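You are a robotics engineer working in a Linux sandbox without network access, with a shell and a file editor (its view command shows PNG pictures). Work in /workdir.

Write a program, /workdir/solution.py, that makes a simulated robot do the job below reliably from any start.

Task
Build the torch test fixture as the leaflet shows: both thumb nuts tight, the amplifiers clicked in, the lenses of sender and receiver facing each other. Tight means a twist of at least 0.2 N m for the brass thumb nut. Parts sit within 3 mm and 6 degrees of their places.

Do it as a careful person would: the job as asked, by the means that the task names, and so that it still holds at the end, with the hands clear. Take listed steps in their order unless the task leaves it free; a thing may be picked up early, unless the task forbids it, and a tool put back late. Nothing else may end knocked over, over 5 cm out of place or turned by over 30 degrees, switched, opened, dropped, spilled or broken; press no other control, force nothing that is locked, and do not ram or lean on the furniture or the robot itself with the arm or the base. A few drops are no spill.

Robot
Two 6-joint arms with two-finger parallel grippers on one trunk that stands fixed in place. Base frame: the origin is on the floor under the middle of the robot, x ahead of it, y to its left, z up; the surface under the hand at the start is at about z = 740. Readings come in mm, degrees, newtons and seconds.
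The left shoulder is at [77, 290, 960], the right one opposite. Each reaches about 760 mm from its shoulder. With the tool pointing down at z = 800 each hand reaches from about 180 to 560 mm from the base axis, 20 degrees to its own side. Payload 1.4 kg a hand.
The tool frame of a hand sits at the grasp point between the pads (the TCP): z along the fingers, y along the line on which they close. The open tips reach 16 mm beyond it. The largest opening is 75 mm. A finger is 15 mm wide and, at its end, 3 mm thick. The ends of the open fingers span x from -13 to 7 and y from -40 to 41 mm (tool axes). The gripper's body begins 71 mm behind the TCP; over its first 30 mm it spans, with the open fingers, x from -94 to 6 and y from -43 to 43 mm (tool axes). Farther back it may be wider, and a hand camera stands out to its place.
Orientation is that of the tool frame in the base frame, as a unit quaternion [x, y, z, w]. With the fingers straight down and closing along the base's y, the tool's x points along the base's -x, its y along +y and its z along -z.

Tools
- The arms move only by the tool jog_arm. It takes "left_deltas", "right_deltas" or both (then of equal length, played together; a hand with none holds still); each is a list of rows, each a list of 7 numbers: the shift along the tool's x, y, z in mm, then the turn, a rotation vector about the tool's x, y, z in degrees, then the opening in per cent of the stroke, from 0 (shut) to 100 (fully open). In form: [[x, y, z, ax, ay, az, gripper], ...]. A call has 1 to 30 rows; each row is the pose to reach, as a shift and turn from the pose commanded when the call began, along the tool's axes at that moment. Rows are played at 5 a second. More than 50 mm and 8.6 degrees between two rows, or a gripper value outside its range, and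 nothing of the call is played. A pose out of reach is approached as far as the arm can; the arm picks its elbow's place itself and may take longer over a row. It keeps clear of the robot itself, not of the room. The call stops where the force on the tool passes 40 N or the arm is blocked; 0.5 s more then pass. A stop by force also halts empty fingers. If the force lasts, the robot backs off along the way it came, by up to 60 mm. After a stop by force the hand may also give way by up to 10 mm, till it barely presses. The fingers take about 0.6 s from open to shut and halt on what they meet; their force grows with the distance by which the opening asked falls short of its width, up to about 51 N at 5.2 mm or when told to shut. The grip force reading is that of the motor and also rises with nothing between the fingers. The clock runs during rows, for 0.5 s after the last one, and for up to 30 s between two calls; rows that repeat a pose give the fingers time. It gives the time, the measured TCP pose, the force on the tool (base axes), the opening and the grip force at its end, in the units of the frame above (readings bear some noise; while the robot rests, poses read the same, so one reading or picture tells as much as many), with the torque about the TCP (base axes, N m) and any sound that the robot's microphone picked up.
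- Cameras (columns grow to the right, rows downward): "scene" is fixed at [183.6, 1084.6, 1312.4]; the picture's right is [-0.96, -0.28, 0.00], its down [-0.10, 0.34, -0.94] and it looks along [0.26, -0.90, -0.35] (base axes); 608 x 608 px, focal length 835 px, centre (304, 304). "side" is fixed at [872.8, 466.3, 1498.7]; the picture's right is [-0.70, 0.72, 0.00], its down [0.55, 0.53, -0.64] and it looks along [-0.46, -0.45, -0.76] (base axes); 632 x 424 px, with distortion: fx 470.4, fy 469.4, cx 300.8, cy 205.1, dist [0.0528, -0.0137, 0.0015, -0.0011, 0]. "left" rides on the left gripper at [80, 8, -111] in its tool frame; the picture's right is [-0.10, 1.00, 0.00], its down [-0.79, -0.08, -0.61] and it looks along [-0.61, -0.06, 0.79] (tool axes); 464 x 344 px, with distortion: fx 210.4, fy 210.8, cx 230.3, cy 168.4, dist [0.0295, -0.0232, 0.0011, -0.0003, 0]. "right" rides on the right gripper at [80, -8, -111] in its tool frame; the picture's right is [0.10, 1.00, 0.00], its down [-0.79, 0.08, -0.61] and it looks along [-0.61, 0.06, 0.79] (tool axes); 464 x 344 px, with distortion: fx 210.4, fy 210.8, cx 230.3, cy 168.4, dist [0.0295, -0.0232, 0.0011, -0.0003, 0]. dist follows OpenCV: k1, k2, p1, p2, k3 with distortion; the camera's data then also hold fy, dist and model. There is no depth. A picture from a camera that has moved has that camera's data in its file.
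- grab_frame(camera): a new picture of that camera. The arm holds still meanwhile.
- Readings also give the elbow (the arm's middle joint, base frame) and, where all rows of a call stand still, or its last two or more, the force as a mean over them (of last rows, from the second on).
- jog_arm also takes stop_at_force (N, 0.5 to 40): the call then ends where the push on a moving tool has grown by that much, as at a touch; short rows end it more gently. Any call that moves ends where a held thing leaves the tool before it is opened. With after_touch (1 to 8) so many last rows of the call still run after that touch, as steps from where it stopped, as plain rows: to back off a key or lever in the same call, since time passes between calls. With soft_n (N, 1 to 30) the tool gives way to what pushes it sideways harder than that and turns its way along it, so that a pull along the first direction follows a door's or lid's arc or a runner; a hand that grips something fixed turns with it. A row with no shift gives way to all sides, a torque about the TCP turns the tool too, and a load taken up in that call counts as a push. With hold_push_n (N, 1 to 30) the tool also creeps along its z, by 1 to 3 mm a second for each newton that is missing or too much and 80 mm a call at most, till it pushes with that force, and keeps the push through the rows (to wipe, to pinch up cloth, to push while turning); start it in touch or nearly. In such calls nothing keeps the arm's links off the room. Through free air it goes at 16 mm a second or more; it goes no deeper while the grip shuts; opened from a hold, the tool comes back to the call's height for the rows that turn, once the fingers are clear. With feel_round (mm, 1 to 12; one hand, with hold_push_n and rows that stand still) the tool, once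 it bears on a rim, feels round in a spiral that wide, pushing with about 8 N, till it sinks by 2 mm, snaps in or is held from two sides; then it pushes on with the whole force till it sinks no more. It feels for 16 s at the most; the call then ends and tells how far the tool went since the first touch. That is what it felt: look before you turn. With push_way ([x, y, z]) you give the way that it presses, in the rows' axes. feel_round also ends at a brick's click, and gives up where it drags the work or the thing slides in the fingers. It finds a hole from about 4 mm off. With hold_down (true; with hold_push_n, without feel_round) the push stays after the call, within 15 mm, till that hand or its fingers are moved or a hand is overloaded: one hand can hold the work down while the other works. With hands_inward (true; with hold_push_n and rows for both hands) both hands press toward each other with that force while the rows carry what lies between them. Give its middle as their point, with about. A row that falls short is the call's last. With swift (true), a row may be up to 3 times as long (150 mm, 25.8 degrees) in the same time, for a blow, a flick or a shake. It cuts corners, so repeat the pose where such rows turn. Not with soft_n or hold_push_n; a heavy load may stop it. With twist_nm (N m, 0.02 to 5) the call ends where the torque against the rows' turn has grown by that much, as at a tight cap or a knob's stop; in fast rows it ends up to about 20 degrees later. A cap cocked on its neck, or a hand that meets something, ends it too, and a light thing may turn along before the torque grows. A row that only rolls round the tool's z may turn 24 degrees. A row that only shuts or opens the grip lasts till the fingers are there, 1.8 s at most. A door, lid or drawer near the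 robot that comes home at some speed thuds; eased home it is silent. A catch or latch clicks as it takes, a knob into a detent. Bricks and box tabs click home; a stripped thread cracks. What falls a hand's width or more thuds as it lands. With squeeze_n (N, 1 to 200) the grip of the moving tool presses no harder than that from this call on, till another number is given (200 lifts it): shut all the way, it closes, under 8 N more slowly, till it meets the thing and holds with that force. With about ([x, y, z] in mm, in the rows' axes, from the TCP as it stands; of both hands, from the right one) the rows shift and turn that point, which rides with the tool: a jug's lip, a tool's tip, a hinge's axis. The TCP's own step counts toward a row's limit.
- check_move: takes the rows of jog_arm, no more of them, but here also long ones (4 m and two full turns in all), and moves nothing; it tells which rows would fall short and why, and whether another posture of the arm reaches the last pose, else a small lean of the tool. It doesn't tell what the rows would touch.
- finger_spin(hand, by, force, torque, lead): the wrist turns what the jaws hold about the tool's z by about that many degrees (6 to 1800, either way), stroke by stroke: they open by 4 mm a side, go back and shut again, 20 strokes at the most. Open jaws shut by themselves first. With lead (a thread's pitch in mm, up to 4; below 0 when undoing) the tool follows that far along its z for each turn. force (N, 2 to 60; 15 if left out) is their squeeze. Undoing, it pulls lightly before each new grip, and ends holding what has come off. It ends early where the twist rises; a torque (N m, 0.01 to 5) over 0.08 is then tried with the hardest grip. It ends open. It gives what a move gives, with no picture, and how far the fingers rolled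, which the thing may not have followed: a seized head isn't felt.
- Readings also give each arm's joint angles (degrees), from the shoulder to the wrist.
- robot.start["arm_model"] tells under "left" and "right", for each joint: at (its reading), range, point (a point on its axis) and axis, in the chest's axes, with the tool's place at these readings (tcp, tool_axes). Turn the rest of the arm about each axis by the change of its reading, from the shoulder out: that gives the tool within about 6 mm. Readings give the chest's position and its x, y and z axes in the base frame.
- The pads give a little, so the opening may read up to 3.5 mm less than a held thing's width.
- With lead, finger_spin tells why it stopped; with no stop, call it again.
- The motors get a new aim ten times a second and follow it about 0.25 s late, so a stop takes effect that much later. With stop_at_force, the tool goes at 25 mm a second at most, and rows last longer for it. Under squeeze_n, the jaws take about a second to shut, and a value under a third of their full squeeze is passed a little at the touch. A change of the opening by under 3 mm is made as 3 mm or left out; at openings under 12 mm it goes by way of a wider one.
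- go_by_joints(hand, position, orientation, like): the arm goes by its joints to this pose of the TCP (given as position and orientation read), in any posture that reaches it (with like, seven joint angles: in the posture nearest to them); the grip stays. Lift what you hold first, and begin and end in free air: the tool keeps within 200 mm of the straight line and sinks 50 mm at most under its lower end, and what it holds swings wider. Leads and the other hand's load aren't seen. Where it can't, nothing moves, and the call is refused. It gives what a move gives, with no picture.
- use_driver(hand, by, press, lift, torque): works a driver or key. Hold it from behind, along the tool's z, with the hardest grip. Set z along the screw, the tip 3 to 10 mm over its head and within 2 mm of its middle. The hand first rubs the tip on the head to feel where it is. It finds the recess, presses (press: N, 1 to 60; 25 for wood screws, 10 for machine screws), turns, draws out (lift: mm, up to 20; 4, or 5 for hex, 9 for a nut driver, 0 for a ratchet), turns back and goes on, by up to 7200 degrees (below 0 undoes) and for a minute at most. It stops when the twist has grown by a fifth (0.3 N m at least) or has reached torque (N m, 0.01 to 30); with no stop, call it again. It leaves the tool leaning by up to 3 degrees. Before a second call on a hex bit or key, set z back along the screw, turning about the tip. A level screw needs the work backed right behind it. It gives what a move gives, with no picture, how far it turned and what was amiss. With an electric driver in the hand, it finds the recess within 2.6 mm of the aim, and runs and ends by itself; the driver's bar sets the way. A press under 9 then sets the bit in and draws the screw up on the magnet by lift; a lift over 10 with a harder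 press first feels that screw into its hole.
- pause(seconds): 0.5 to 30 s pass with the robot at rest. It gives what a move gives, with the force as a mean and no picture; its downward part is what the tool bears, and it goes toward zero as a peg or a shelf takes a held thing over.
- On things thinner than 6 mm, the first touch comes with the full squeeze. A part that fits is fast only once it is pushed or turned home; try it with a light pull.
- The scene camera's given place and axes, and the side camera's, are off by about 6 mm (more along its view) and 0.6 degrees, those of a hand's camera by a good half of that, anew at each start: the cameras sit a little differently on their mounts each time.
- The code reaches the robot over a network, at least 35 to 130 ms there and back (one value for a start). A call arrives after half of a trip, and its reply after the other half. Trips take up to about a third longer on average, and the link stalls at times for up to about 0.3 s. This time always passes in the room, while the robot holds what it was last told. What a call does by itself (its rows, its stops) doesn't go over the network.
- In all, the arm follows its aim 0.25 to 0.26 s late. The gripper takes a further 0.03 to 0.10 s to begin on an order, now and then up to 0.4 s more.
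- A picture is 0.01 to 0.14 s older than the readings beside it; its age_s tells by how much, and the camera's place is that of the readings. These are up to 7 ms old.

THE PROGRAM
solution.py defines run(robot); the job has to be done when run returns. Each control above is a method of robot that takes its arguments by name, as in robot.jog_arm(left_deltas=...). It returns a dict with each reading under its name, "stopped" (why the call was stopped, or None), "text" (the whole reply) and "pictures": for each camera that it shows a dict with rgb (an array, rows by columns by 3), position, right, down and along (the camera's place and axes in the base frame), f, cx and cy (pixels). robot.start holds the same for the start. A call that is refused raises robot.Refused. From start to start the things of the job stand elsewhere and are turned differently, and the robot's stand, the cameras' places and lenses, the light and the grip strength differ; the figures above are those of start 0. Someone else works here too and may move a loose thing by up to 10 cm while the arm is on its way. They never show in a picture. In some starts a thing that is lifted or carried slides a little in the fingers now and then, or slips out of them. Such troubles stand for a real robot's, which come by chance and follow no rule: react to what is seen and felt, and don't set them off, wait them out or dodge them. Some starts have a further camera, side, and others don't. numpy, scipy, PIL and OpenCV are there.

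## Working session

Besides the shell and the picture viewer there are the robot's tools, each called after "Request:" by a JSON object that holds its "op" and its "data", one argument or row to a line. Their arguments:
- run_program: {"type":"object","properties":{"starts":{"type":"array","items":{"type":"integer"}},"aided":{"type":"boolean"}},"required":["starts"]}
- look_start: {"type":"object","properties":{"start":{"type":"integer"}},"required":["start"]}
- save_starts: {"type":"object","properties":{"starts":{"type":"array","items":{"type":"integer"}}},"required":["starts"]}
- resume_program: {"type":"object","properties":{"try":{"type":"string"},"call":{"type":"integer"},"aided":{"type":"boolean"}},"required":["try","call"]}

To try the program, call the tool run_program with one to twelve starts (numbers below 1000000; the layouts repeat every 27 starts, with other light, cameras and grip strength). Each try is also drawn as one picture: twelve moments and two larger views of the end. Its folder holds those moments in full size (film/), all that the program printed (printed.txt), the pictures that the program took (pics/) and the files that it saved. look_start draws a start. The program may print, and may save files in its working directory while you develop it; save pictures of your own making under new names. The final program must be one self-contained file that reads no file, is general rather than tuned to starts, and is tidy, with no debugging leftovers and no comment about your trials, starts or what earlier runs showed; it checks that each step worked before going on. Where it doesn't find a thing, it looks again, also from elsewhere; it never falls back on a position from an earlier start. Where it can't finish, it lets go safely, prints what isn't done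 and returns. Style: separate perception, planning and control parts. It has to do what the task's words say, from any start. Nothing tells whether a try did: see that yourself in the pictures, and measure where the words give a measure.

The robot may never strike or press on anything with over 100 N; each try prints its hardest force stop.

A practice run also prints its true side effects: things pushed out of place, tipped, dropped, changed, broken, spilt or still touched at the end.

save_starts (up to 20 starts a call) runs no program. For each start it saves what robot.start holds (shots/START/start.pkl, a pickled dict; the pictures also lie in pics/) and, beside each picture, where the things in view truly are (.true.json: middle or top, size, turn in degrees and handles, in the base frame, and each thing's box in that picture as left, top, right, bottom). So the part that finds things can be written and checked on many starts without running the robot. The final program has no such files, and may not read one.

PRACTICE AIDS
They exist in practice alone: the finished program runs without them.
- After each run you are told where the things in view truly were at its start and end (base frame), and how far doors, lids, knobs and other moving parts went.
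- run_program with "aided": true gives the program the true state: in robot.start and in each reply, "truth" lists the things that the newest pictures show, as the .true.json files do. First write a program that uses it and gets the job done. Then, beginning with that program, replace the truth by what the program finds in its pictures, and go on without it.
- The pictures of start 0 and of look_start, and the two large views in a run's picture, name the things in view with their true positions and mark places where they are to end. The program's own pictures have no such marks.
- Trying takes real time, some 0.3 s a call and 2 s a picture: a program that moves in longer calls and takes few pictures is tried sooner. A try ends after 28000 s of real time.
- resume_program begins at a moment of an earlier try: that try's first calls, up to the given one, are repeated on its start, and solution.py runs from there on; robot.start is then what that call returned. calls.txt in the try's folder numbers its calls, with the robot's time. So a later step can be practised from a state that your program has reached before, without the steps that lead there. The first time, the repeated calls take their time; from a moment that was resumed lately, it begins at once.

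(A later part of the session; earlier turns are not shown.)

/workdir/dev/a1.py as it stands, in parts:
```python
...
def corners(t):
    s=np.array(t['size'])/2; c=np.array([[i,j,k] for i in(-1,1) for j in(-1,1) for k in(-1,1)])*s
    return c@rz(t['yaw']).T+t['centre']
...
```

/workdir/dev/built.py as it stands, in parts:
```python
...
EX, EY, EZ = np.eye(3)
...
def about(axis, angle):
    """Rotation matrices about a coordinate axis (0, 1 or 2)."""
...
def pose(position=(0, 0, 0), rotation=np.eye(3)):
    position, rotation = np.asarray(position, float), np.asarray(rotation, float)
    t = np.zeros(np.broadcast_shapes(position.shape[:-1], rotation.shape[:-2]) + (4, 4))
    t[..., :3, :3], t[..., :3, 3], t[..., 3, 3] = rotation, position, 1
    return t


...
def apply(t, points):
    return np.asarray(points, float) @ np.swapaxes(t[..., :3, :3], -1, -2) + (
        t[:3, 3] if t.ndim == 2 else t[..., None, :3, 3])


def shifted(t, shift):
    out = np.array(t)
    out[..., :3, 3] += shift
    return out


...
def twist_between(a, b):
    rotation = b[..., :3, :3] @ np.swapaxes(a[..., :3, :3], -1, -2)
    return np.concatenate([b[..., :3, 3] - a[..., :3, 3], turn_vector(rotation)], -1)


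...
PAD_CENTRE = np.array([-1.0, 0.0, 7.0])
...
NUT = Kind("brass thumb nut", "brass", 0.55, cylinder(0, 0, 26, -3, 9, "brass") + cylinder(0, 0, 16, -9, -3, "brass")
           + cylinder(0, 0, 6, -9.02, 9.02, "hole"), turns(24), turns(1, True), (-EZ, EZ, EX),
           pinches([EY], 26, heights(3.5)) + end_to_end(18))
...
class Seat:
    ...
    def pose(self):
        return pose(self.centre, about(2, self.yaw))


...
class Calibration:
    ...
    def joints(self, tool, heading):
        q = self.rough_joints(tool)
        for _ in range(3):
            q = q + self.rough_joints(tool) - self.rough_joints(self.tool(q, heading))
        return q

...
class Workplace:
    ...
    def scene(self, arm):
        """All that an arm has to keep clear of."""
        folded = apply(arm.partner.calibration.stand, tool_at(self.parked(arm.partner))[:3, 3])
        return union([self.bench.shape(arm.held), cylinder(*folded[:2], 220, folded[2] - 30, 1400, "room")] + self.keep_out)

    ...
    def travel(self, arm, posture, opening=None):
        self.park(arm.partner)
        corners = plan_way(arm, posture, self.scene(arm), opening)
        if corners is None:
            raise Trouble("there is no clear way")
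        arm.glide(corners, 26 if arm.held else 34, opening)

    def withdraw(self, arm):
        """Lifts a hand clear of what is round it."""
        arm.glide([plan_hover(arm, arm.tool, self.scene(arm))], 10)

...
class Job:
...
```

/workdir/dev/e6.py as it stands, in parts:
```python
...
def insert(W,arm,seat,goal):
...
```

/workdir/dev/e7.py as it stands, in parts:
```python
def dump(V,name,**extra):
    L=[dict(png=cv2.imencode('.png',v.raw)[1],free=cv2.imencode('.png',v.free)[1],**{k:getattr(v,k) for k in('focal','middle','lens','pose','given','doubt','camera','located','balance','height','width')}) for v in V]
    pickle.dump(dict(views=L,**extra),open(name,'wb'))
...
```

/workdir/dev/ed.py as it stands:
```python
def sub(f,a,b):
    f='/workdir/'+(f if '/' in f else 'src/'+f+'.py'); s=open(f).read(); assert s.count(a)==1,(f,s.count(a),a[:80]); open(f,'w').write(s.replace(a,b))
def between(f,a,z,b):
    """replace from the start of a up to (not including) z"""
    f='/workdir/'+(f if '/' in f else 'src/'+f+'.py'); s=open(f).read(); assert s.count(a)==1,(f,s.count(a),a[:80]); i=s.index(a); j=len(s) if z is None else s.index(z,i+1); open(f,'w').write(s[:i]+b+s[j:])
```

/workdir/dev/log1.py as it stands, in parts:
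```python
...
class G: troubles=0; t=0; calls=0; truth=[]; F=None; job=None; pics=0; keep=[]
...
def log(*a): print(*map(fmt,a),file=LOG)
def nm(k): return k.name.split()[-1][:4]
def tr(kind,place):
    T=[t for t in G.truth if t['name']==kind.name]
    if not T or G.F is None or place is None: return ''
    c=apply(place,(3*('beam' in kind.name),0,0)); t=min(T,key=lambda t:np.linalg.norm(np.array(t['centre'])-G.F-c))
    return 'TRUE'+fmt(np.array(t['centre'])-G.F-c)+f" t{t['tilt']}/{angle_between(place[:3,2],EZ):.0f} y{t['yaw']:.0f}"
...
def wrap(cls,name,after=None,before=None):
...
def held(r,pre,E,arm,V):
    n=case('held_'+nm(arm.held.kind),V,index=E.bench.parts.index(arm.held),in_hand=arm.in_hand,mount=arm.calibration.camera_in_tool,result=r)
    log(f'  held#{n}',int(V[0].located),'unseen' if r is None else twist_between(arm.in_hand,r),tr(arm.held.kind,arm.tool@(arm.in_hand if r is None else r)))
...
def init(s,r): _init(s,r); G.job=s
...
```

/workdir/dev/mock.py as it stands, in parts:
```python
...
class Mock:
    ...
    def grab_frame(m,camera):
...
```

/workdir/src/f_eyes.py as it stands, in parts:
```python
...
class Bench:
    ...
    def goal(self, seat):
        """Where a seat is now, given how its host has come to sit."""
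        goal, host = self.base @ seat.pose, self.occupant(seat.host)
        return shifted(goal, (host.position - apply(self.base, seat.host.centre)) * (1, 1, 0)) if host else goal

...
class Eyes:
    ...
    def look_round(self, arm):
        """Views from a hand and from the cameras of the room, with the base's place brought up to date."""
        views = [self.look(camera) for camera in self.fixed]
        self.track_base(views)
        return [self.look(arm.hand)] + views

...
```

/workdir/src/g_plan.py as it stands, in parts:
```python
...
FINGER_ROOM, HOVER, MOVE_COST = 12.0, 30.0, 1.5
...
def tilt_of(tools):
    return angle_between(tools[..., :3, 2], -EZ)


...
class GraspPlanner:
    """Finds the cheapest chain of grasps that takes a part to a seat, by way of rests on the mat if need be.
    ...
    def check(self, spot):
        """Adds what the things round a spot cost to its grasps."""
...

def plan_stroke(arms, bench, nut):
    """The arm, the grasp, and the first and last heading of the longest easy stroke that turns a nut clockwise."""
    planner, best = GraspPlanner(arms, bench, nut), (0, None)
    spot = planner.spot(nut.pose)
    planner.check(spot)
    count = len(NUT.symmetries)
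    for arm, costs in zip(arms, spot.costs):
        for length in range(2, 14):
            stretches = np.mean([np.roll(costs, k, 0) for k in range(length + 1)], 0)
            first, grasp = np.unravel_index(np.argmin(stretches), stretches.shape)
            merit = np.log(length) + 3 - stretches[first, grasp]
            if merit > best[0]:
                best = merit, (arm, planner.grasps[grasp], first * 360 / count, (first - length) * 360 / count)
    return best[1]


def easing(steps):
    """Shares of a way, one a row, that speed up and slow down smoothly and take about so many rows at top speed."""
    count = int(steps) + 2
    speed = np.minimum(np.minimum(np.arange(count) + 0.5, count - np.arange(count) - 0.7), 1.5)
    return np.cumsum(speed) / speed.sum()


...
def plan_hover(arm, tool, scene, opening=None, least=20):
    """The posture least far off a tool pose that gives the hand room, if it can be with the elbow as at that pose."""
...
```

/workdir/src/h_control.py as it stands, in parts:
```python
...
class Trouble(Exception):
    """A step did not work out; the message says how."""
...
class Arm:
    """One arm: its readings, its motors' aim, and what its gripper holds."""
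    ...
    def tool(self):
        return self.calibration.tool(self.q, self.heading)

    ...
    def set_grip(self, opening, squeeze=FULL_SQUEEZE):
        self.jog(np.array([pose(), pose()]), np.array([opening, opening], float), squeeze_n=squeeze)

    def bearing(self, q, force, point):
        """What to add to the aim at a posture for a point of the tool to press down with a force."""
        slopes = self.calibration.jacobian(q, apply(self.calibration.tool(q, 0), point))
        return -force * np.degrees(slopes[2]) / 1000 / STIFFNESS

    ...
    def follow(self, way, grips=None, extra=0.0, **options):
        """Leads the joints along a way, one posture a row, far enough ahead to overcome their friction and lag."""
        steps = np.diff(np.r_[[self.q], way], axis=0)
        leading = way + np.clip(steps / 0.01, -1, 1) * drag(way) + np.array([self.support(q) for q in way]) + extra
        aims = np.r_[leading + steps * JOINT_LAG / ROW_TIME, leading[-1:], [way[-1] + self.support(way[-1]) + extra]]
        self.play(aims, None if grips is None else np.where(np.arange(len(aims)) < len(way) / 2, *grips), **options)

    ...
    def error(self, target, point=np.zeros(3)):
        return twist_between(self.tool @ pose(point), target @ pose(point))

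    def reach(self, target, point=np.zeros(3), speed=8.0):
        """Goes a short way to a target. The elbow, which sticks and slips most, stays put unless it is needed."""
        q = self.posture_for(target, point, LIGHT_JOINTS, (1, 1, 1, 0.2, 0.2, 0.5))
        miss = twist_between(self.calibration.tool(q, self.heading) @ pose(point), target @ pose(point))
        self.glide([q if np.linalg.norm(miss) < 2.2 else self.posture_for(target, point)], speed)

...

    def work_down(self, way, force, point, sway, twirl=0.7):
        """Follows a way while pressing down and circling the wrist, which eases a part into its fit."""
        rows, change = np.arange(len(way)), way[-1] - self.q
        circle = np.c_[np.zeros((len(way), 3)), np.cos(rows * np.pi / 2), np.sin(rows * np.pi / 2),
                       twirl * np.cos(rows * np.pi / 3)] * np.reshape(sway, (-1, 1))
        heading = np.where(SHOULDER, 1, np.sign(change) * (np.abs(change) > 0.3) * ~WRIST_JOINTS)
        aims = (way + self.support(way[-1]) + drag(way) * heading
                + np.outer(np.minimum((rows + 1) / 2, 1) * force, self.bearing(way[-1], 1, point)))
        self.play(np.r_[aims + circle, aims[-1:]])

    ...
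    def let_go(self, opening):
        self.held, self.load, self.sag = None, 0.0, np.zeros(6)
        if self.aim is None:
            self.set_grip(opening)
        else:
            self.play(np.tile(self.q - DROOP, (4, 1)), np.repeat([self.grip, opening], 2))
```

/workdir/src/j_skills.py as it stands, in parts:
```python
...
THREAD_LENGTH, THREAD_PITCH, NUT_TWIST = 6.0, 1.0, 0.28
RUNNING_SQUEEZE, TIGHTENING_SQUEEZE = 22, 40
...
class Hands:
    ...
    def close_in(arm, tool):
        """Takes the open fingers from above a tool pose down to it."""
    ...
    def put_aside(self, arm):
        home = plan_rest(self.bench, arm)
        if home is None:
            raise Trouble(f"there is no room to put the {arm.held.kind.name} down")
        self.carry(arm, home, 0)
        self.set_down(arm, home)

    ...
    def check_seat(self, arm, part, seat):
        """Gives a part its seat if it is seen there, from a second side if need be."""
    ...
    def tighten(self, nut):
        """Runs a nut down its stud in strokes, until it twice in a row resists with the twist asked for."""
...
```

```bash
cd /workdir && cat dev/log1.py dev/ed.py dev/mk.sh dev/lg.sh; sed -n '/def tighten/,$p' bak/src_0715/j_skills.py
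```

```text
import pickle,time,traceback
np.set_printoptions(precision=1,suppress=True,linewidth=250)
LOG=open('log.txt','w',buffering=1)
MAXTROUBLE,MAXT=4,3000
class G: troubles=0; t=0; calls=0; truth=[]; F=None; job=None; pics=0; keep=[]
def fmt(a):
    if isinstance(a,(float,np.floating)): return f'{a:.2f}'.rstrip('0').rstrip('.')
    if isinstance(a,np.ndarray): return '['+' '.join(f'{x:.1f}' if abs(x)<99 else f'{x:.0f}' for x in a.ravel())+']'
    if isinstance(a,(list,tuple)): return '('+' '.join(map(fmt,a))+')'
    return str(a)
def log(*a): print(*map(fmt,a),file=LOG)
def nm(k): return k.name.split()[-1][:4]
def tr(kind,place):
    T=[t for t in G.truth if t['name']==kind.name]
    if not T or G.F is None or place is None: return ''
    c=apply(place,(3*('beam' in kind.name),0,0)); t=min(T,key=lambda t:np.linalg.norm(np.array(t['centre'])-G.F-c))
    return 'TRUE'+fmt(np.array(t['centre'])-G.F-c)+f" t{t['tilt']}/{angle_between(place[:3,2],EZ):.0f} y{t['yaw']:.0f}"
class Spy:
    def __init__(s,r):
        s.r=r; s.start=r.start; s.Refused=r.Refused; G.truth=r.start.get('truth') or []
        pl=[t for t in G.truth if t['name']=='nest plate']
        if pl and G.F is None: G.F=np.array([pl[0]['centre'][0]+150,pl[0]['centre'][1],0])
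    def __getattr__(s,n):
        def f(**k):
            G.calls+=1; r=getattr(s.r,n)(**k); G.t=r.get('time_s',G.t); G.last=r
            if r.get('truth'): G.truth=r['truth']+[t for t in G.truth if t['name'] not in {u['name'] for u in r['truth']}]
            if r.get('heard'): log('   heard',r['heard'],G.t)
            if r.get('stopped'): log('   STOP',r['stopped'][:150],G.t,'call',G.calls)
            return r
        return f
def wrap(cls,name,after=None,before=None):
    holder=cls if isinstance(cls,dict) else cls.__dict__; raw=holder[name]; static=isinstance(raw,staticmethod); f=raw.__func__ if static else raw
    def g(*a,**k):
        pre=before(*a,**k) if before else None
        r=f(*a,**k)
        if after:
            try: after(r,pre,*a,**k)
            except Exception: log('LOGERR',name,traceback.format_exc()[-300:])
        return r
    if isinstance(cls,dict): cls[name]=g
    else: setattr(cls,name,staticmethod(g) if static else g)
def vdump(v): return dict(png=cv2.imencode('.png',v.raw)[1],free=cv2.imencode('.png',v.free)[1],**{k:getattr(v,k) for k in('focal','middle','lens','pose','given','doubt','camera','located','balance','height','width','posture')})
def bdump(B): return dict(base=B.base,obstacles=[[getattr(o,f) for f in Shape.FIELDS] for o in B.obstacles],parts=[(p.kind.name,p.pose,p.lost,bool(p.seat)) for p in B.parts])
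def case(tag,views,**extra):
    G.pics+=1; pickle.dump(dict(views=[vdump(v) for v in views],bench=bdump(G.job.bench),truth=G.truth,F=G.F,t=G.t,**extra),open(f'case_{G.pics:03d}_{tag}.pkl','wb')); return G.pics
def stock(r,pre,W):
    for a in W.arms: log(a.hand,'mount',(a.calibration.camera_in_tool-a.calibration.first_mount)[:3,3],'off',a.calibration.values[:6])
    for p in W.bench.parts: log(' ',nm(p.kind),'LOST' if p.lost else (p.position,p.belief,min(p.lead,99),tr(p.kind,p.pose)))
    log('SET UP',G.t,list(W.eyes.fixed))
wrap(Workplace,'set_up',stock)
wrap(Eyes,'calibrate',lambda r,pre,E,arm,V:log('calibrate',arm.hand,r,''.join(str(int(v.located)) for v in V),G.t))
wrap(globals(),'find_leaflet',lambda r,pre,V:log('leaflet',r.centre[0],'case',case('survey',V)))
wrap(Workplace,'find',lambda r,pre,W,p,*a:log(' FIND',nm(p.kind),r,p.position if r else '',G.t),lambda W,p,*a:log(' find..',nm(p.kind)))
def sighted(r,pre,E,p,V):
    n=case('sight_'+nm(p.kind),V,index=E.bench.parts.index(p),result=r and r.fit.pose)
    if r is None: return log('  sight none')
    s,a=p.kind.offset(p.pose,r.fit.pose); log(f'  sight#{n}',nm(p.kind),''.join(v.camera[0].upper() if v.located else v.camera[0] for v in V),'b',r.belief,'sh',r.fit.share,'lead',round(min(r.lead,99)),'moved',s,round(a),tr(p.kind,r.fit.pose))
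wrap(Eyes,'sight',sighted)
def held(r,pre,E,arm,V):
    n=case('held_'+nm(arm.held.kind),V,index=E.bench.parts.index(arm.held),in_hand=arm.in_hand,mount=arm.calibration.camera_in_tool,result=r)
    log(f'  held#{n}',int(V[0].located),'unseen' if r is None else twist_between(arm.in_hand,r),tr(arm.held.kind,arm.tool@(arm.in_hand if r is None else r)))
wrap(Eyes,'sight_held',held)
wrap(Bench,'move_base',lambda r,pre,B,b:log('  BASE',twist_between(pose(),b)))
wrap(Job,'work_on',None,lambda J,s:log('==',nm(s.kind),np.array(s.centre[:2]),'t',round(G.t),'call',G.calls))
wrap(Job,'recover',None,lambda J:log(' recover',G.t))
wrap(Hands,'hover_over',lambda r,pre,H,p,s:log(' pick',r.arm.hand,p.position,'cost',r.cost,'tilt',round(tilt_of(r.tool)),'w',r.width))
wrap(Hands,'close_in',lambda r,pre,arm,tool:log('  at grasp',arm.error(tool,PAD_CENTRE)[:3]@tool[:3,:3],arm.error(tool)[3:],'n',G.calls-pre),lambda *a:G.calls)
wrap(Hands,'pick',lambda r,pre,*a:log('  holding',r.opening,G.last.get(r.hand+'_finger_force')))
wrap(Hands,'carry',lambda r,pre,H,arm,home,h:log(' carried',r,'to',home[:3,3],'tilt',round(tilt_of(arm.tool)),'over',arm.held.position[2]-home[2,3]-h))
def trimmed(r,pre,arm,target,point=np.zeros(3),**k): G.trim=(arm.error(target,point),G.calls-pre)
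wrap(Arm,'trim',trimmed,lambda *a,**k:G.calls)
wrap(Hands,'peck',lambda r,pre,arm,entry,mouth:log('  peck',int(r),'trim',G.trim[0][[0,1,5]],G.trim[1],'down',G.down,'end',arm.error(entry,mouth),'sag',arm.sag[3:]))
wrap(Arm,'work_down',None,lambda arm,way,f,pt,*a:setattr(G,'down',apply(arm.tool,pt)[2]))
wrap(Hands,'sink',lambda r,pre,arm,seat,entry,mouth:log('  sink',int(r),arm.error(entry,mouth),'of',seat.travel,'n',G.calls-pre),lambda *a:G.calls)
wrap(Hands,'check_seat',lambda r,pre,H,p,s,V:log(' SEATED',nm(p.kind),*p.kind.offset(H.bench.goal(s),p.pose),tr(p.kind,s.pose)))
wrap(globals(),'plan_stroke',lambda r,pre,*a:log(' strokes',r and (r[0].hand,r[2]-r[3],'tilt',round(tilt_of(r[1])))))
def let_go(arm,opening): G.end=(arm.moment.copy(),arm.opening,arm.tool,(arm.aim-arm.q) if arm.aim is not None else None)
wrap(Arm,'let_go',None,let_go)
wrap(Hands,'stroke',lambda r,pre,H,arm,nut,grasp,a,b:log('  stroke',round(r),'e0',pre,'mom',*G.end[0],'op',G.end[1],'dz',G.end[2][2,3]-(nut.pose@grasp)[2,3],'lead',G.end[3],nut.fastened,round(G.t)),
     lambda H,arm,nut,grasp,a,b:arm.error(nut.pose@pose(rotation=about(2,a))@grasp,PAD_CENTRE)[:3])
_run=run; _init=Job.__init__
def init(s,r): _init(s,r); G.job=s
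Job.__init__=init
_print=print
def print(*a,**k):
    _print(*a,**k)
    if k: return
    log('!!',*a,round(G.t))
    G.troubles+=str(a[0]).startswith('Trying')
    if G.troubles>=MAXTROUBLE or G.t>MAXT: raise KeyError('dev cap')
def run(robot):
    t=time.process_time()
    try: _run(Spy(robot))
    except Exception as e: log(traceback.format_exc()[-900:] if 'dev cap' not in str(e) else 'CAP'); _print('CRASH' if 'dev cap' not in str(e) else 'CAP')
    log('END',G.t,'calls',G.calls,'cpu',round(time.process_time()-t))
def sub(f,a,b):
    f='/workdir/'+(f if '/' in f else 'src/'+f+'.py'); s=open(f).read(); assert s.count(a)==1,(f,s.count(a),a[:80]); open(f,'w').write(s.replace(a,b))
def between(f,a,z,b):
    """replace from the start of a up to (not including) z"""
    f='/workdir/'+(f if '/' in f else 'src/'+f+'.py'); s=open(f).read(); assert s.count(a)==1,(f,s.count(a),a[:80]); i=s.index(a); j=len(s) if z is None else s.index(z,i+1); open(f,'w').write(s[:i]+b+s[j:])
#!/bin/bash
# mk.sh file... : solution.py = src + extra dev files
cd /workdir; for f in src/*.py "$@"; do cat $f; echo; echo; done | sed -e :a -e '/^\n*$/{$d;N;ba' -e '}' > solution.py; python3 -m py_compile solution.py && wc -l solution.py
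#!/bin/bash
sed 's/np.True_/1/g; s/np.False_/0/g; s/np.float64//g; s/array//g; s/  */ /g; s/\[ /[/g; s/ \]/]/g; s/ {}//; s/999999*[0-9]//g; s/000000*[0-9]//g' "$@"
    def tighten(self, nut):
        """Runs a nut down its stud in strokes, until it resists with the twist asked for."""
        seat, turned = nut.seat, 0.0
        while not nut.fastened:
            if turned > 360 * (THREAD_LENGTH / THREAD_PITCH + 4):
                raise Trouble("the thumb nut does not come tight")
            goal = self.bench.goal(seat)
            nut.pose = shifted(goal, np.clip(nut.position[2] - goal[2, 3], 0, THREAD_LENGTH) * EZ)
            stroke = plan_stroke(self.arms, self.bench, nut)
            if stroke is None:
                raise Trouble("no hand can turn the thumb nut")
            arm, grasp, first, last = stroke
            opening = NUT.widths[0] + FINGER_ROOM
            start = nut.pose @ pose(rotation=about(2, first)) @ grasp
            self.place.travel(arm, plan_hover(arm, start, self.place.scene(arm), opening), opening)
            self.eyes.look_round(arm)
            self.close_in(arm, shifted(start, (self.bench.goal(seat) - goal)[:3, 3]))
            for _ in range(int(np.ceil(900 / (first - last)))):
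                turned += self.stroke(arm, nut, grasp, first, last)
                if nut.fastened:
                    break
            self.place.withdraw(arm)
            self.check_seat(nut, seat, self.eyes.look_round(arm))

    def stroke(self, arm, nut, grasp, first, last):
        """Grips a nut, turns it, and goes back with open fingers unless it is tight; returns the angle turned."""
        def circling(tool, centre, angles):
            return arm.calibration.joints(pose(centre, about(2, angles)) @ shifted(tool, -centre), 0)

        opening, goal = arm.grip, self.bench.goal(nut.seat)
        arm.set_grip(0, NUT_SQUEEZE)
        if not NUT.widths[0] - 4 < arm.opening < NUT.widths[0] + 2.5:
            raise Trouble("the fingers did not close on the thumb nut as they should")
        start, angles = arm.tool, (last - first) * easing((first - last) / 7)
        try:
            arm.follow(circling(start, nut.position, angles), extra=arm.bearing(arm.q, 0.8, PAD_CENTRE), twist_nm=NUT_TWIST)
        except Stopped as stop:
            nut.fastened = "twist" in str(stop) or "torque" in str(stop)
            if not nut.fastened:
                raise
        turned = (30 - twist_between(start, arm.tool)[5]) % 360 - 30
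        nut.pose = shifted(goal, max(nut.position[2] - goal[2, 3] - THREAD_PITCH * turned / 360, 0) * EZ)
        arm.let_go(opening)
        if not nut.fastened:
            tool = nut.pose @ pose(rotation=about(2, first)) @ grasp
            arm.follow(circling(tool, nut.position, last - first - angles))
            error = arm.error(tool, PAD_CENTRE)[:3]
            if np.linalg.norm(error) > 3:
                arm.reach(tool, PAD_CENTRE)
        return turned
```

```bash
cd /workdir && cat > /tmp/e.py <<'EOF'
import sys; sys.path.insert(0,'dev')
from ed import *
between('j_skills','    def tighten(self, nut):',None,'''    def tighten(self, nut):
        """Runs a nut down its stud in strokes, until it twice in a row resists with the twist asked for."""
        seat, turned, stalled = nut.seat, 0.0, False
        while not nut.fastened:
            if turned > 360 * (THREAD_LENGTH / THREAD_PITCH + 4):
                raise Trouble("the thumb nut does not come tight")
            stroke, position = plan_stroke(self.arms, self.bench, nut), nut.position
            if stroke is None:
                raise Trouble("no hand can turn the thumb nut")
            arm, grasp, sweep = stroke
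            opening, angle = NUT.widths[0] + FINGER_ROOM, 0.0
            self.place.travel(arm, plan_hover(arm, shifted(grasp, position), self.place.scene(arm), opening), opening)
            self.eyes.look_round(arm)
            self.close_in(arm, shifted(grasp, nut.position))
            for count in range(int(np.ceil(1250 / sweep))):
                if count:
                    self.swing_back(arm, shifted(grasp, nut.position), nut.position, angle)
                angle, stalls = self.stroke(arm, nut, *((min(sweep, 45), 3) if stalled else (sweep, 7)))
                nut.fastened, turned, stalled = stalled and stalls and angle < 25, turned + angle, stalls
                if nut.fastened:
                    break
            self.place.withdraw(arm)
            self.check_seat(arm, nut, seat)

    def stroke(self, arm, nut, sweep, pace):
        """Grips a nut and turns it at a pace in degrees a row; returns the angle, and whether the nut stopped it."""
        opening, thread_left = arm.grip, nut.position[2] - self.bench.goal(nut.seat)[2, 3]
        is_running = thread_left > THREAD_PITCH * (0.6 + sweep / 360)
        arm.set_grip(0, RUNNING_SQUEEZE if is_running else TIGHTENING_SQUEEZE)
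        if not NUT.widths[0] - 4 < arm.opening < NUT.widths[0] + 2.5:
            raise Trouble("the fingers did not close on the thumb nut as they should")
        start, stalls = arm.tool, False
        try:
            arm.follow(arm.circle(start, nut.position, -sweep * easing(sweep / pace)),
                       extra=arm.bearing(arm.q, 0.8, PAD_CENTRE), **({} if is_running else {"twist_nm": NUT_TWIST}))
        except Stopped as stop:
            stalls = "torque" in str(stop)
            if not stalls:
                raise
        angle = (30 - twist_between(start, arm.tool)[5]) % 360 - 30
        nut.pose = shifted(nut.pose, -min(THREAD_PITCH * angle / 360, thread_left) * EZ)
        arm.let_go(opening)
        return angle, stalls

    @staticmethod
    def swing_back(arm, tool, centre, angle):
        """Takes the open fingers back round a nut, by an angle, to the tool pose at which a stroke begins."""
        arm.follow(arm.circle(tool, centre, angle * (easing(abs(angle) / 7.5) - 1)))
        for _ in range(2):
            if np.any(np.abs(arm.error(tool, PAD_CENTRE)[:3] @ tool[:3, :3]) > (2.5, 3.0, 2.5)):
                arm.reach(tool, PAD_CENTRE)
''')
sub('h_control','''    def work_down(self''','''    def circle(self, tool, centre, angles):
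        """Postures that swing a tool pose round the upright through a centre."""
        return self.calibration.joints(pose(centre, about(2, angles)) @ shifted(tool, -centre), 0)

    def work_down(self''')
between('g_plan','def plan_stroke','def easing','''def plan_stroke(arms, bench, nut):
    """The arm, its first pose about the nut's middle, and the sweep of the longest easy stroke clockwise."""
    planner, best = GraspPlanner(arms, bench, nut), (0, None)
    spot = planner.spot(pose(nut.position))
    planner.check(spot)
    for arm, costs in zip(arms, spot.costs):
        for length in range(2, 14):
            stretches = np.mean([np.roll(costs, k, 0) for k in range(length + 1)], 0)
            first = np.unravel_index(np.argmin(stretches), stretches.shape)
            merit = np.log(length) + 3 - stretches[first]
            if merit > best[0]:
                best = merit, (arm, shifted(spot.tools[first], -nut.position), length * 360 / len(NUT.symmetries))
    return best[1]


''')
EOF
python3 /tmp/e.py; cat runs/018_start0/log.txt | dev/lg.sh | tail -75 | cut -c1-200; cat runs/018_start0/calls.txt | wc -l; ls runs/018_start0/pics | wc -l
```

```text
 held#52 1 [0.5 0.0 0.3 -0.1 3.2 0.2] TRUE[-1.2 0.3 -0.6] t91/89 y-75
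 holding 39.3 None
!! Trying again: the arm did not arrive 1350
 recover 1350.4
== ampl [-41.8 15.0] t 1353 call 661
 held#53 1 [0.8 0.2 -0.1 -0.4 -0.4 0.8] TRUE[-0.6 0.0 0.6] t2/1 y7
 carried True to [-170 -120 762] tilt 41 over 9.94
 sight#54 ampl Rss b 1.2 sh 0.63 lead 5 moved [0.9 -1.5 -0.0] 0 TRUE[-0.1 0.3 -0.5] t0/0 y9
== ampl [-41.8 15.0] t 1366 call 673
 sight#55 ampl R b 1.24 sh 0.57 lead 1 moved [0.3 0.2 -0.0] 0 TRUE[-0.3 0.1 -0.5] t0/0 y9
 sight#56 ampl RR b 1.42 sh 0.63 lead 11 moved [0.4 0.4 -1.1] 179 TRUE[-0.5 -0.1 0.6] t0/179 y9
 sight#57 ampl Lss b 1.31 sh 0.46 lead 7 moved [-0.2 -0.9 1.1] 179 TRUE[-0.2 0.8 -0.5] t0/0 y9
 sight#58 ampl L b 1.12 sh 0.54 lead 42 moved [-0.0 0.6 -0.1] 2 TRUE[-0.2 0.1 -0.5] t0/0 y9
 sight#59 ampl Rss b 1.44 sh 0.56 lead 72 moved [-0.1 0.3 0.0] 1 TRUE[-0.1 -0.2 -0.5] t0/0 y9
 pick right [-173 -123 761] cost 2.07 tilt 15 w 40
 at grasp [1.0 1.8 0.5] [-0.3 0.5 -0.0] n 3
 held#60 1 [0.3 -0.0 0.3 -0.1 -3.4 0.0] TRUE[0.2 -0.7 0.7] t2/4 y8
 holding 38.9 None
 held#61 1 [1.1 0.3 -2.0 -0.0 -2.7 -0.2] TRUE[0.9 -0.7 -1.2] t2/4 y-51
 carried True to [-150 0.0 762] tilt 13 over 11.67
 sight#62 ampl Rss b 1.41 sh 0.64 lead 37 moved [-0.1 0.4 0.0] 2 TRUE[0.4 -1.1 -0.5] t0/0 y-50
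== ampl [-41.8 15.0] t 1434 call 710
 sight#63 ampl Rss b 1.42 sh 0.66 lead 70 moved [-0.0 0.1 0.0] 0 TRUE[0.4 -1.2 -0.5] t0/0 y-50
 pick right [-153 -1.8 762] cost 2.01 tilt 15 w 40
 at grasp [0.5 -0.2 0.0] [0.1 0.1 -0.1] n 4
 held#64 1 [-0.1 0.3 0.6 0.2 -3.7 -0.6] TRUE[0.2 -1.3 -0.4] t1/4 y-50
 holding 39.3 None
 held#65 1 [1.2 0.1 -1.8 0.2 -2.9 -0.4] TRUE[0.8 -0.8 -1.5] t4/3 y-49
 carried True to [-150 0.0 762] tilt 11 over 14.03
 sight#66 ampl Rss b 1.41 sh 0.64 lead 25 moved [-0.6 -1.5 0.0] 1 TRUE[-0.4 -1.3 -0.5] t0/0 y-49
== ampl [-41.8 15.0] t 1462 call 735
 sight#67 ampl Rss b 1.43 sh 0.65 lead 80 moved [-0.2 -0.1 0.4] 4 TRUE[-0.2 -1.2 -0.9] t0/4 y-49
 pick right [-155 -2.8 762] cost 2.01 tilt 19 w 40
 at grasp [0.3 -0.9 1.7] [0.0 -0.1 -0.1] n 4
 held#68 1 [-0.1 0.4 0.4 -0.1 -0.2 -0.0] TRUE[-0.2 -0.9 -0.2] t1/5 y-50
 holding 38.9 None
 held#69 1 [0.7 -0.2 -0.5 0.1 -2.7 -0.0] TRUE[-0.2 -1.2 -0.7] t3/4 y-90
 carried True to [-42.5 15.1 775] tilt 16 over 18.18
 peck 0 trim [-5.0 -1.8 0.1] 3 down 768.94 end [2.0 2.4 0.1 0.9 -0.5 -0.2] sag [-0.5 0.1 -0.0]
 peck 1 trim [1.4 0.3 -0.1] 3 down 766.36 end [0.2 -1.0 4.8 0.3 0.0 0.0] sag [0.4 0.1 -0.0]
 STOP stopped in row 6 (right hand): the arm was blocked; the commanded pose is now the measured one 1536 call 773
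!! Trying again: stopped in row 6 (right hand): the arm was blocked; the commanded pose is now the measured one 1536
 recover 1536
== ampl [-41.8 15.0] t 1539 call 775
 held#70 1 [0.3 0.1 -0.9 0.0 -0.3 -0.1] TRUE[0.2 -0.3 -1.6] t7/0 y-49
 carried True to [-150 0.0 762] tilt 12 over 9.05
 sight#71 ampl Rss b 1.41 sh 0.64 lead 21 moved [-0.2 0.5 0.0] 1 TRUE[0.2 -0.5 -0.5] t0/0 y-50
== ampl [-41.8 15.0] t 1555 call 789
 sight#72 ampl Rss b 1.41 sh 0.65 lead 53 moved [-0.0 0.1 0.0] 0 TRUE[0.2 -0.6 -0.5] t0/0 y-50
 pick right [-150 -1.4 762] cost 2.01 tilt 15 w 40
 at grasp [2.1 -0.3 1.1] [0.0 0.4 -0.1] n 4
 held#73 1 [-1.0 0.4 0.3 0.1 -3.0 -0.4] TRUE[-0.1 -1.5 -0.1] t1/4 y-50
 holding 38.9 None
 held#74 1 [1.0 -0.0 -1.6 0.1 -2.5 -0.3] TRUE[1.0 -0.3 -1.4] t4/2 y-48
 carried True to [-150 -0.0 762] tilt 12 over 11.92
 sight#75 ampl Rss b 1.44 sh 0.67 lead 42 moved [0.2 -1.0 0.0] 0 TRUE[0.2 -0.9 -0.5] t0/0 y-49
== ampl [-41.8 15.0] t 1582 call 814
 sight#76 ampl Rss b 1.42 sh 0.66 lead 85 moved [-0.1 -0.0 0.0] 0 TRUE[0.3 -0.8 -0.5] t0/0 y-49
 pick right [-153 -2.2 762] cost 2.01 tilt 15 w 40
 at grasp [1.9 0.8 -1.1] [-0.0 0.2 0.2] n 3
 held#77 1 [-0.1 0.3 0.4 0.2 -3.1 -0.5] TRUE[0.2 -1.5 -0.3] t0/3 y-49
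 holding 38.9 None
 held#78 1 [1.0 0.0 -1.6 0.1 -2.3 -0.2] TRUE[0.2 -0.2 -0.8] t4/2 y-49
 carried True to [-150 -0.0 762] tilt 11 over 12.32
 sight#79 ampl Rss b 1.4 sh 0.64 lead 31 moved [-0.2 -0.9 0.0] 1 TRUE[0.5 -0.3 -0.5] t0/0 y-50
== ampl [-41.8 15.0] t 1609 call 838
 sight#80 ampl Rss b 1.42 sh 0.65 lead 80 moved [-0.2 0.1 0.5] 4 TRUE[0.7 -0.4 -1.0] t0/4 y-50
 pick right [-153 -1.6 762] cost 2.01 tilt 19 w 40
 at grasp [-1.0 -1.5 -0.6] [0.0 -0.4 -0.1] n 5
 held#81 1 [0.2 0.2 0.7 -0.0 -0.0 -0.2] TRUE[0.2 -0.8 -0.9] t0/5 y-49
 holding 38.9 None
 held#82 1 [0.6 -0.0 -0.5 0.0 -3.5 -0.1] TRUE[0.2 -1.1 -0.7] t3/5 y-90
 carried True to [-42.5 15.1 775] tilt 17 over 16.19
!! Trying again: the arm did not arrive 1637
CAP
856
486
```

```bash
cd /workdir && cat > /tmp/e.py <<'EOF'
import sys; sys.path.insert(0,'dev')
from ed import *
L='dev/log1.py'
sub(L,"MAXTROUBLE,MAXT=4,3000\n","MAXTROUBLE,MAXT,SEATS,SKIP_AFTER,CASES=8,3000,None,None,True\n")
sub(L,"class G: troubles=0;","class G: w0=time.time(); inrobot=0; inpic=0; npic=0; troubles=0;")
sub(L,"G.calls+=1; r=getattr(s.r,n)(**k);","G.calls+=1; w=time.time(); r=getattr(s.r,n)(**k); w=time.time()-w; G.inrobot+=w*(n!='grab_frame'); G.inpic+=w*(n=='grab_frame'); G.npic+=n=='grab_frame';")
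sub(L,"def nm(k):","def clocks(): return f'| wall {time.time()-G.w0:.0f} cpu {time.process_time():.0f} rob {G.inrobot:.0f} pic {G.inpic:.0f}/{G.npic}'\ndef nm(k):")
sub(L,"log('SET UP',G.t,list(W.eyes.fixed))","log('SET UP',G.t,list(W.eyes.fixed),clocks())")
sub(L,"'t',round(G.t),'call',G.calls))","'t',round(G.t),'call',G.calls,clocks()))")
sub(L,"    G.pics+=1; pickle.dump(","    G.pics+=1\n    if CASES or tag=='survey': pickle.dump(")
sub(L,"open(f'case_{G.pics:03d}_{tag}.pkl','wb')); return G.pics","open(f'case_{G.pics:03d}_{tag}.pkl','wb'))\n    return G.pics")
sub(L,"truth=G.truth,F=G.F,t=G.t,**extra)","truth=G.truth,F=G.F,t=G.t,arms=[dict(q=a.q,cal=dict(a.calibration.__dict__,records=[]),opening=a.opening) for a in G.job.arms],**extra)")
sub(L,"wrap(Hands,'check_seat',lambda r,pre,H,p,s,V:","wrap(Hands,'check_seat',lambda r,pre,H,arm,p,s:")
between(L,"wrap(globals(),'plan_stroke'","_run=run","""wrap(globals(),'plan_stroke',lambda r,pre,*a:log(' strokes',r and (r[0].hand,r[2],'tilt',round(tilt_of(r[1])))))
def let_go(arm,opening): G.end=(arm.moment.copy(),arm.opening,arm.tool,(arm.aim-arm.q) if arm.aim is not None else None)
wrap(Arm,'let_go',None,let_go)
wrap(Hands,'stroke',lambda r,pre,H,arm,nut,sweep,pace:log('  stroke',round(r[0]),int(r[1]),'e0',getattr(G,'e0',None),'mz',round(G.end[0][2],2),'op',G.end[1],'z',nut.position[2],round(G.t)))
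wrap(Hands,'swing_back',lambda r,pre,arm,tool,c,a:setattr(G,'e0',(arm.error(tool,PAD_CENTRE)[:3]@tool[:3,:3],G.calls-pre)),lambda *a:G.calls)
_glide=Arm.glide
def glide(arm,corners,*a,**k):
    q0=arm.q
    try: _glide(arm,corners,*a,**k)
    except Stopped as e:
        log('   glide',str(e)[:30],arm.hand,'from',q0,'to',np.array(corners[-1]),'at',arm.q,traceback.extract_stack()[-2].name,traceback.extract_stack()[-3].name); raise
Arm.glide=glide
_wd=Arm.work_down
def wd(arm,way,force,point,*a,**k):
    _wd(arm,way,force,point,*a,**k)
    if force>8.5:
        t=None
        if G.truth:
            G.spy.grab_frame(camera=arm.hand); t=tr(arm.held.kind,arm.held.pose)
        log('   press',force,'z',apply(arm.tool,point)[2],'F',np.array(G.last[arm.hand+'_contact_force']) if arm.hand+'_contact_force' in G.last else '',t)
Arm.work_down=wd
_choose=Job.work_on
def work_on(J,seat):
    G.tries=getattr(G,'tries',{}); G.tries[seat]=G.tries.get(seat,0)+1
    if SKIP_AFTER and G.tries[seat]>SKIP_AFTER:
        log('SKIPPING',nm(seat.kind)); gone=[seat]
        for s in J.seats:
            if s.host in gone: gone.append(s)
        for arm in J.arms:
            if arm.held: J.hands.put_aside(arm)
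        J.seats[:]=[s for s in J.seats if s not in gone]; return
    _choose(J,seat)
Job.work_on=work_on
""")
sub(L,"def init(s,r): _init(s,r); G.job=s","def init(s,r):\n    _init(s,r); G.job=s; G.spy=r\n    if SEATS is not None: s.seats=[s.seats[i] for i in SEATS]")
sub(L,"log('END',G.t,'calls',G.calls,'cpu',round(time.process_time()-t))","log('END',G.t,'calls',G.calls,clocks())")
EOF
python3 /tmp/e.py; cat > dev/cfg.py <<'EOF'
MAXTROUBLE,MAXT,SEATS,SKIP_AFTER=6,900,[7,12,14],5
EOF
dev/mk.sh dev/log1.py dev/cfg.py; cat dev/mock.py | head -80; df -h /workdir | tail -1; du -sh runs
```

```text
2536 solution.py
"""Kinematic stand-in for the robot: runs solution.py in /tmp/mock to catch crashes. usage: mock.py start"""
import sys,os,runpy,time,traceback
sys.path.insert(0,'/workdir/dev')
from p1 import *
import built
class Refused(Exception): pass
class Mock:
    Refused=Refused
    def __init__(m,s):
        m.st=start(s); _,m.B,m.F=fake(s); m.B.obstacles=m.B.obstacles[:1]; m.spun=0; m.heard=None; m.t=0; m.calls=0; m.rng=np.random.default_rng(0)
        m.q={h:read_joints(h,m.st) for h in HANDS}; m.aim={h:m.q[h].copy() for h in HANDS}; m.op={h:75. for h in HANDS}; m.held={h:None for h in HANDS}
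        m.mount={h:inverse(shifted(tool_at(m.q[h]),foot(h)))@View(m.st['pictures'][h]).given for h in HANDS}
        m.start=dict(m.st,truth=[p.t for p in m.B.parts])
    def tool(m,h): return inverse(m.F)@shifted(tool_at(m.q[h]+[.5,-.7,.6,1,-1,.5]),foot(h))
    def reply(m):
        r=dict(time_s=m.t,stopped=None,text='',pictures={}); m.calls+=1
        for h in HANDS:
            q=m.q[h]; P,_,T=chain(q); s=-HANDS[h]
            r.update({h+'_position':(T[:3,3]+foot(h)).tolist(),h+'_orientation':Rotation.from_matrix(T[:3,:3]).as_quat().tolist(),h+'_elbow':(P[2]+foot(h)).tolist(),h+'_opening':m.op[h],h+'_finger_force':50.*bool(m.held[h]),h+'_contact_force':[0,0,0],h+'_moment':[0,0,0],h+'_joint angles':[s*q[0],q[1],0,q[2],q[3],90+s*q[4],s*q[5]]})
        return r
    def step(m,h,aim,grip):
        d=drag(m.q[h]); m.aim[h]=aim; e=aim-m.q[h]; m.q[h]=m.q[h]+np.sign(e)*np.maximum(np.abs(e)-d,0)*[1,1,1,.45,.45,.45]; T=m.tool(h)
        if m.held[h] and grip>m.op[h]+1:
            p=m.held[h][0]; m.held[h]=None; R=p.pose[:3,:3]; k=np.argmax(np.abs(R[2])); p.pose=pose(p.position,swing(R[:,k]*np.sign(R[2,k]),EZ)@R)
            near=[s for s in leaflet_steps() if s.kind is p.kind and np.linalg.norm(s.centre-p.position)<20]
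            if near: p.pose=pose(near[0].centre,p.pose[:3,:3])
            else:
                l=levelled(p.kind,p.pose,m.B.shape(p)); p.pose=p.pose if l is None else l
        if not m.held[h]:
            if grip<m.op[h]-3:
                for p in m.B.parts:
                    y=np.linspace(-m.op[h]/2,m.op[h]/2,151); inside=np.any([p.kind.shape.at(p.pose).distance(apply(T,np.c_[0*y+x,y,0*y+z]))<0 for x in (-4,2) for z in (4,13)],0)
                    if inside.any():
                        w=np.ptp(y[inside]) if inside.mean()<.98 else 30
                        if grip<w: m.held[h]=(p,shifted(inverse(T)@p.pose,(0,-(y[inside].max()+y[inside].min())/2,0))); grip=w
                        break
            m.op[h]=grip
        if m.held[h]: m.held[h][0].pose=T@m.held[h][1]
    def jog_arm(m,**k):
        for h in HANDS:
            if h+'_deltas' in k:
                R=np.array(k[h+'_deltas']); T0=tool_at(m.aim[h]); D=pose(R[:,:3],turn(R[:,3:6])); P=np.r_[[pose()],D]; S=twist_between(P[:-1],P[1:]); f=3 if k.get('swift') else 1
                if len(R)>30 or np.linalg.norm(S[:,:3],axis=1).max()>50*f or np.linalg.norm(S[:,3:],axis=1).max()>8.6*f: raise Refused('row')
                for d,g in list(zip(D,R[:,6]))+[(D[-1],R[-1,6])]*2: m.step(h,joints_for(T0@d),g*.75)
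        m.t+=len(R)*.2+.6; r=m.reply(); h=[h for h in HANDS if h+'_deltas' in k][0]
        if k.get('twist_nm'):
            m.spun+=1
            if m.spun%4==0: r['stopped']='the twist has grown'
        if m.held[h] and m.held[h][0].kind is AMPLIFIER and m.held[h][0].position[2]<768: r['heard']='snap'
        return r
    def pause(m,seconds): m.t+=seconds; return m.reply()
    def go_by_joints(m,hand,position,orientation,like=None):
        m.step(hand,joints_for(pose(position-foot(hand),Rotation.from_quat(orientation).as_matrix())),m.op[hand]); m.t+=3; return m.reply()
    def grab_frame(m,camera):
        p=dict(m.st['pictures'][camera]); v=View(p)
        if camera in HANDS:
            G=shifted(tool_at(m.q[camera]),foot(camera))@m.mount[camera]; p.update(position=G[:3,3],right=G[:3,0],down=G[:3,1],along=G[:3,2]); v.pose=m.tool(camera)@m.mount[camera]
        else: v.pose=inverse(m.F)@v.given
        S=m.B.shape(); px=np.mgrid[:v.height,:v.width][::-1].reshape(2,-1).T.astype(float); rays=v.rays(px)
        i=np.concatenate([S.cast(v.eye,r)[1] for r in np.array_split(rays,8)]); C=np.array(list(COLOURS.values()),float); C[0]=90
        im=np.where(i[:,None]>=0,C[S.material[i]],150).reshape(v.height,v.width,3)
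        for h in HANDS:
            c=apply(m.tool(h),gripper_balls(h,m.op[h]))
            for k in range(3):
                for sel in ((PIECES==k)&(gripper_balls(h,0)[:,2]>-25),(PIECES==k)&(gripper_balls(h,0)[:,2]<-15)):
                    if sel.any(): a=silhouette(v,c[sel],RADII[sel],0)[...,None]/255; im=im*(1-a)+30*a
        p['rgb']=np.clip(cv2.GaussianBlur(im,(0,0),.7)+m.rng.normal(size=im.shape)*2,0,255).astype(np.uint8); m.calls+=1
        return dict(pictures={camera:p},truth=[dict(name=q.kind.name,centre=apply(m.F@q.pose,(3*('beam' in q.kind.name),0,0)),tilt=round(angle_between(q.pose[:3,2],EZ)),yaw=0) for q in m.B.parts])
if __name__=='__main__':
    D='/tmp/mock'+sys.argv[1]; os.system('rm -rf '+D); os.makedirs(D); os.chdir(D); m=Mock(int(sys.argv[1])); t=time.time()
    try: runpy.run_path('/workdir/solution.py')['run'](m)
    except Exception: print(traceback.format_exc()[-900:])
    print('mock time',round(m.t),'calls',m.calls,'wall',round(time.time()-t))
/dev/vda        252G  3.3G   78G   4% /
918M	runs
```

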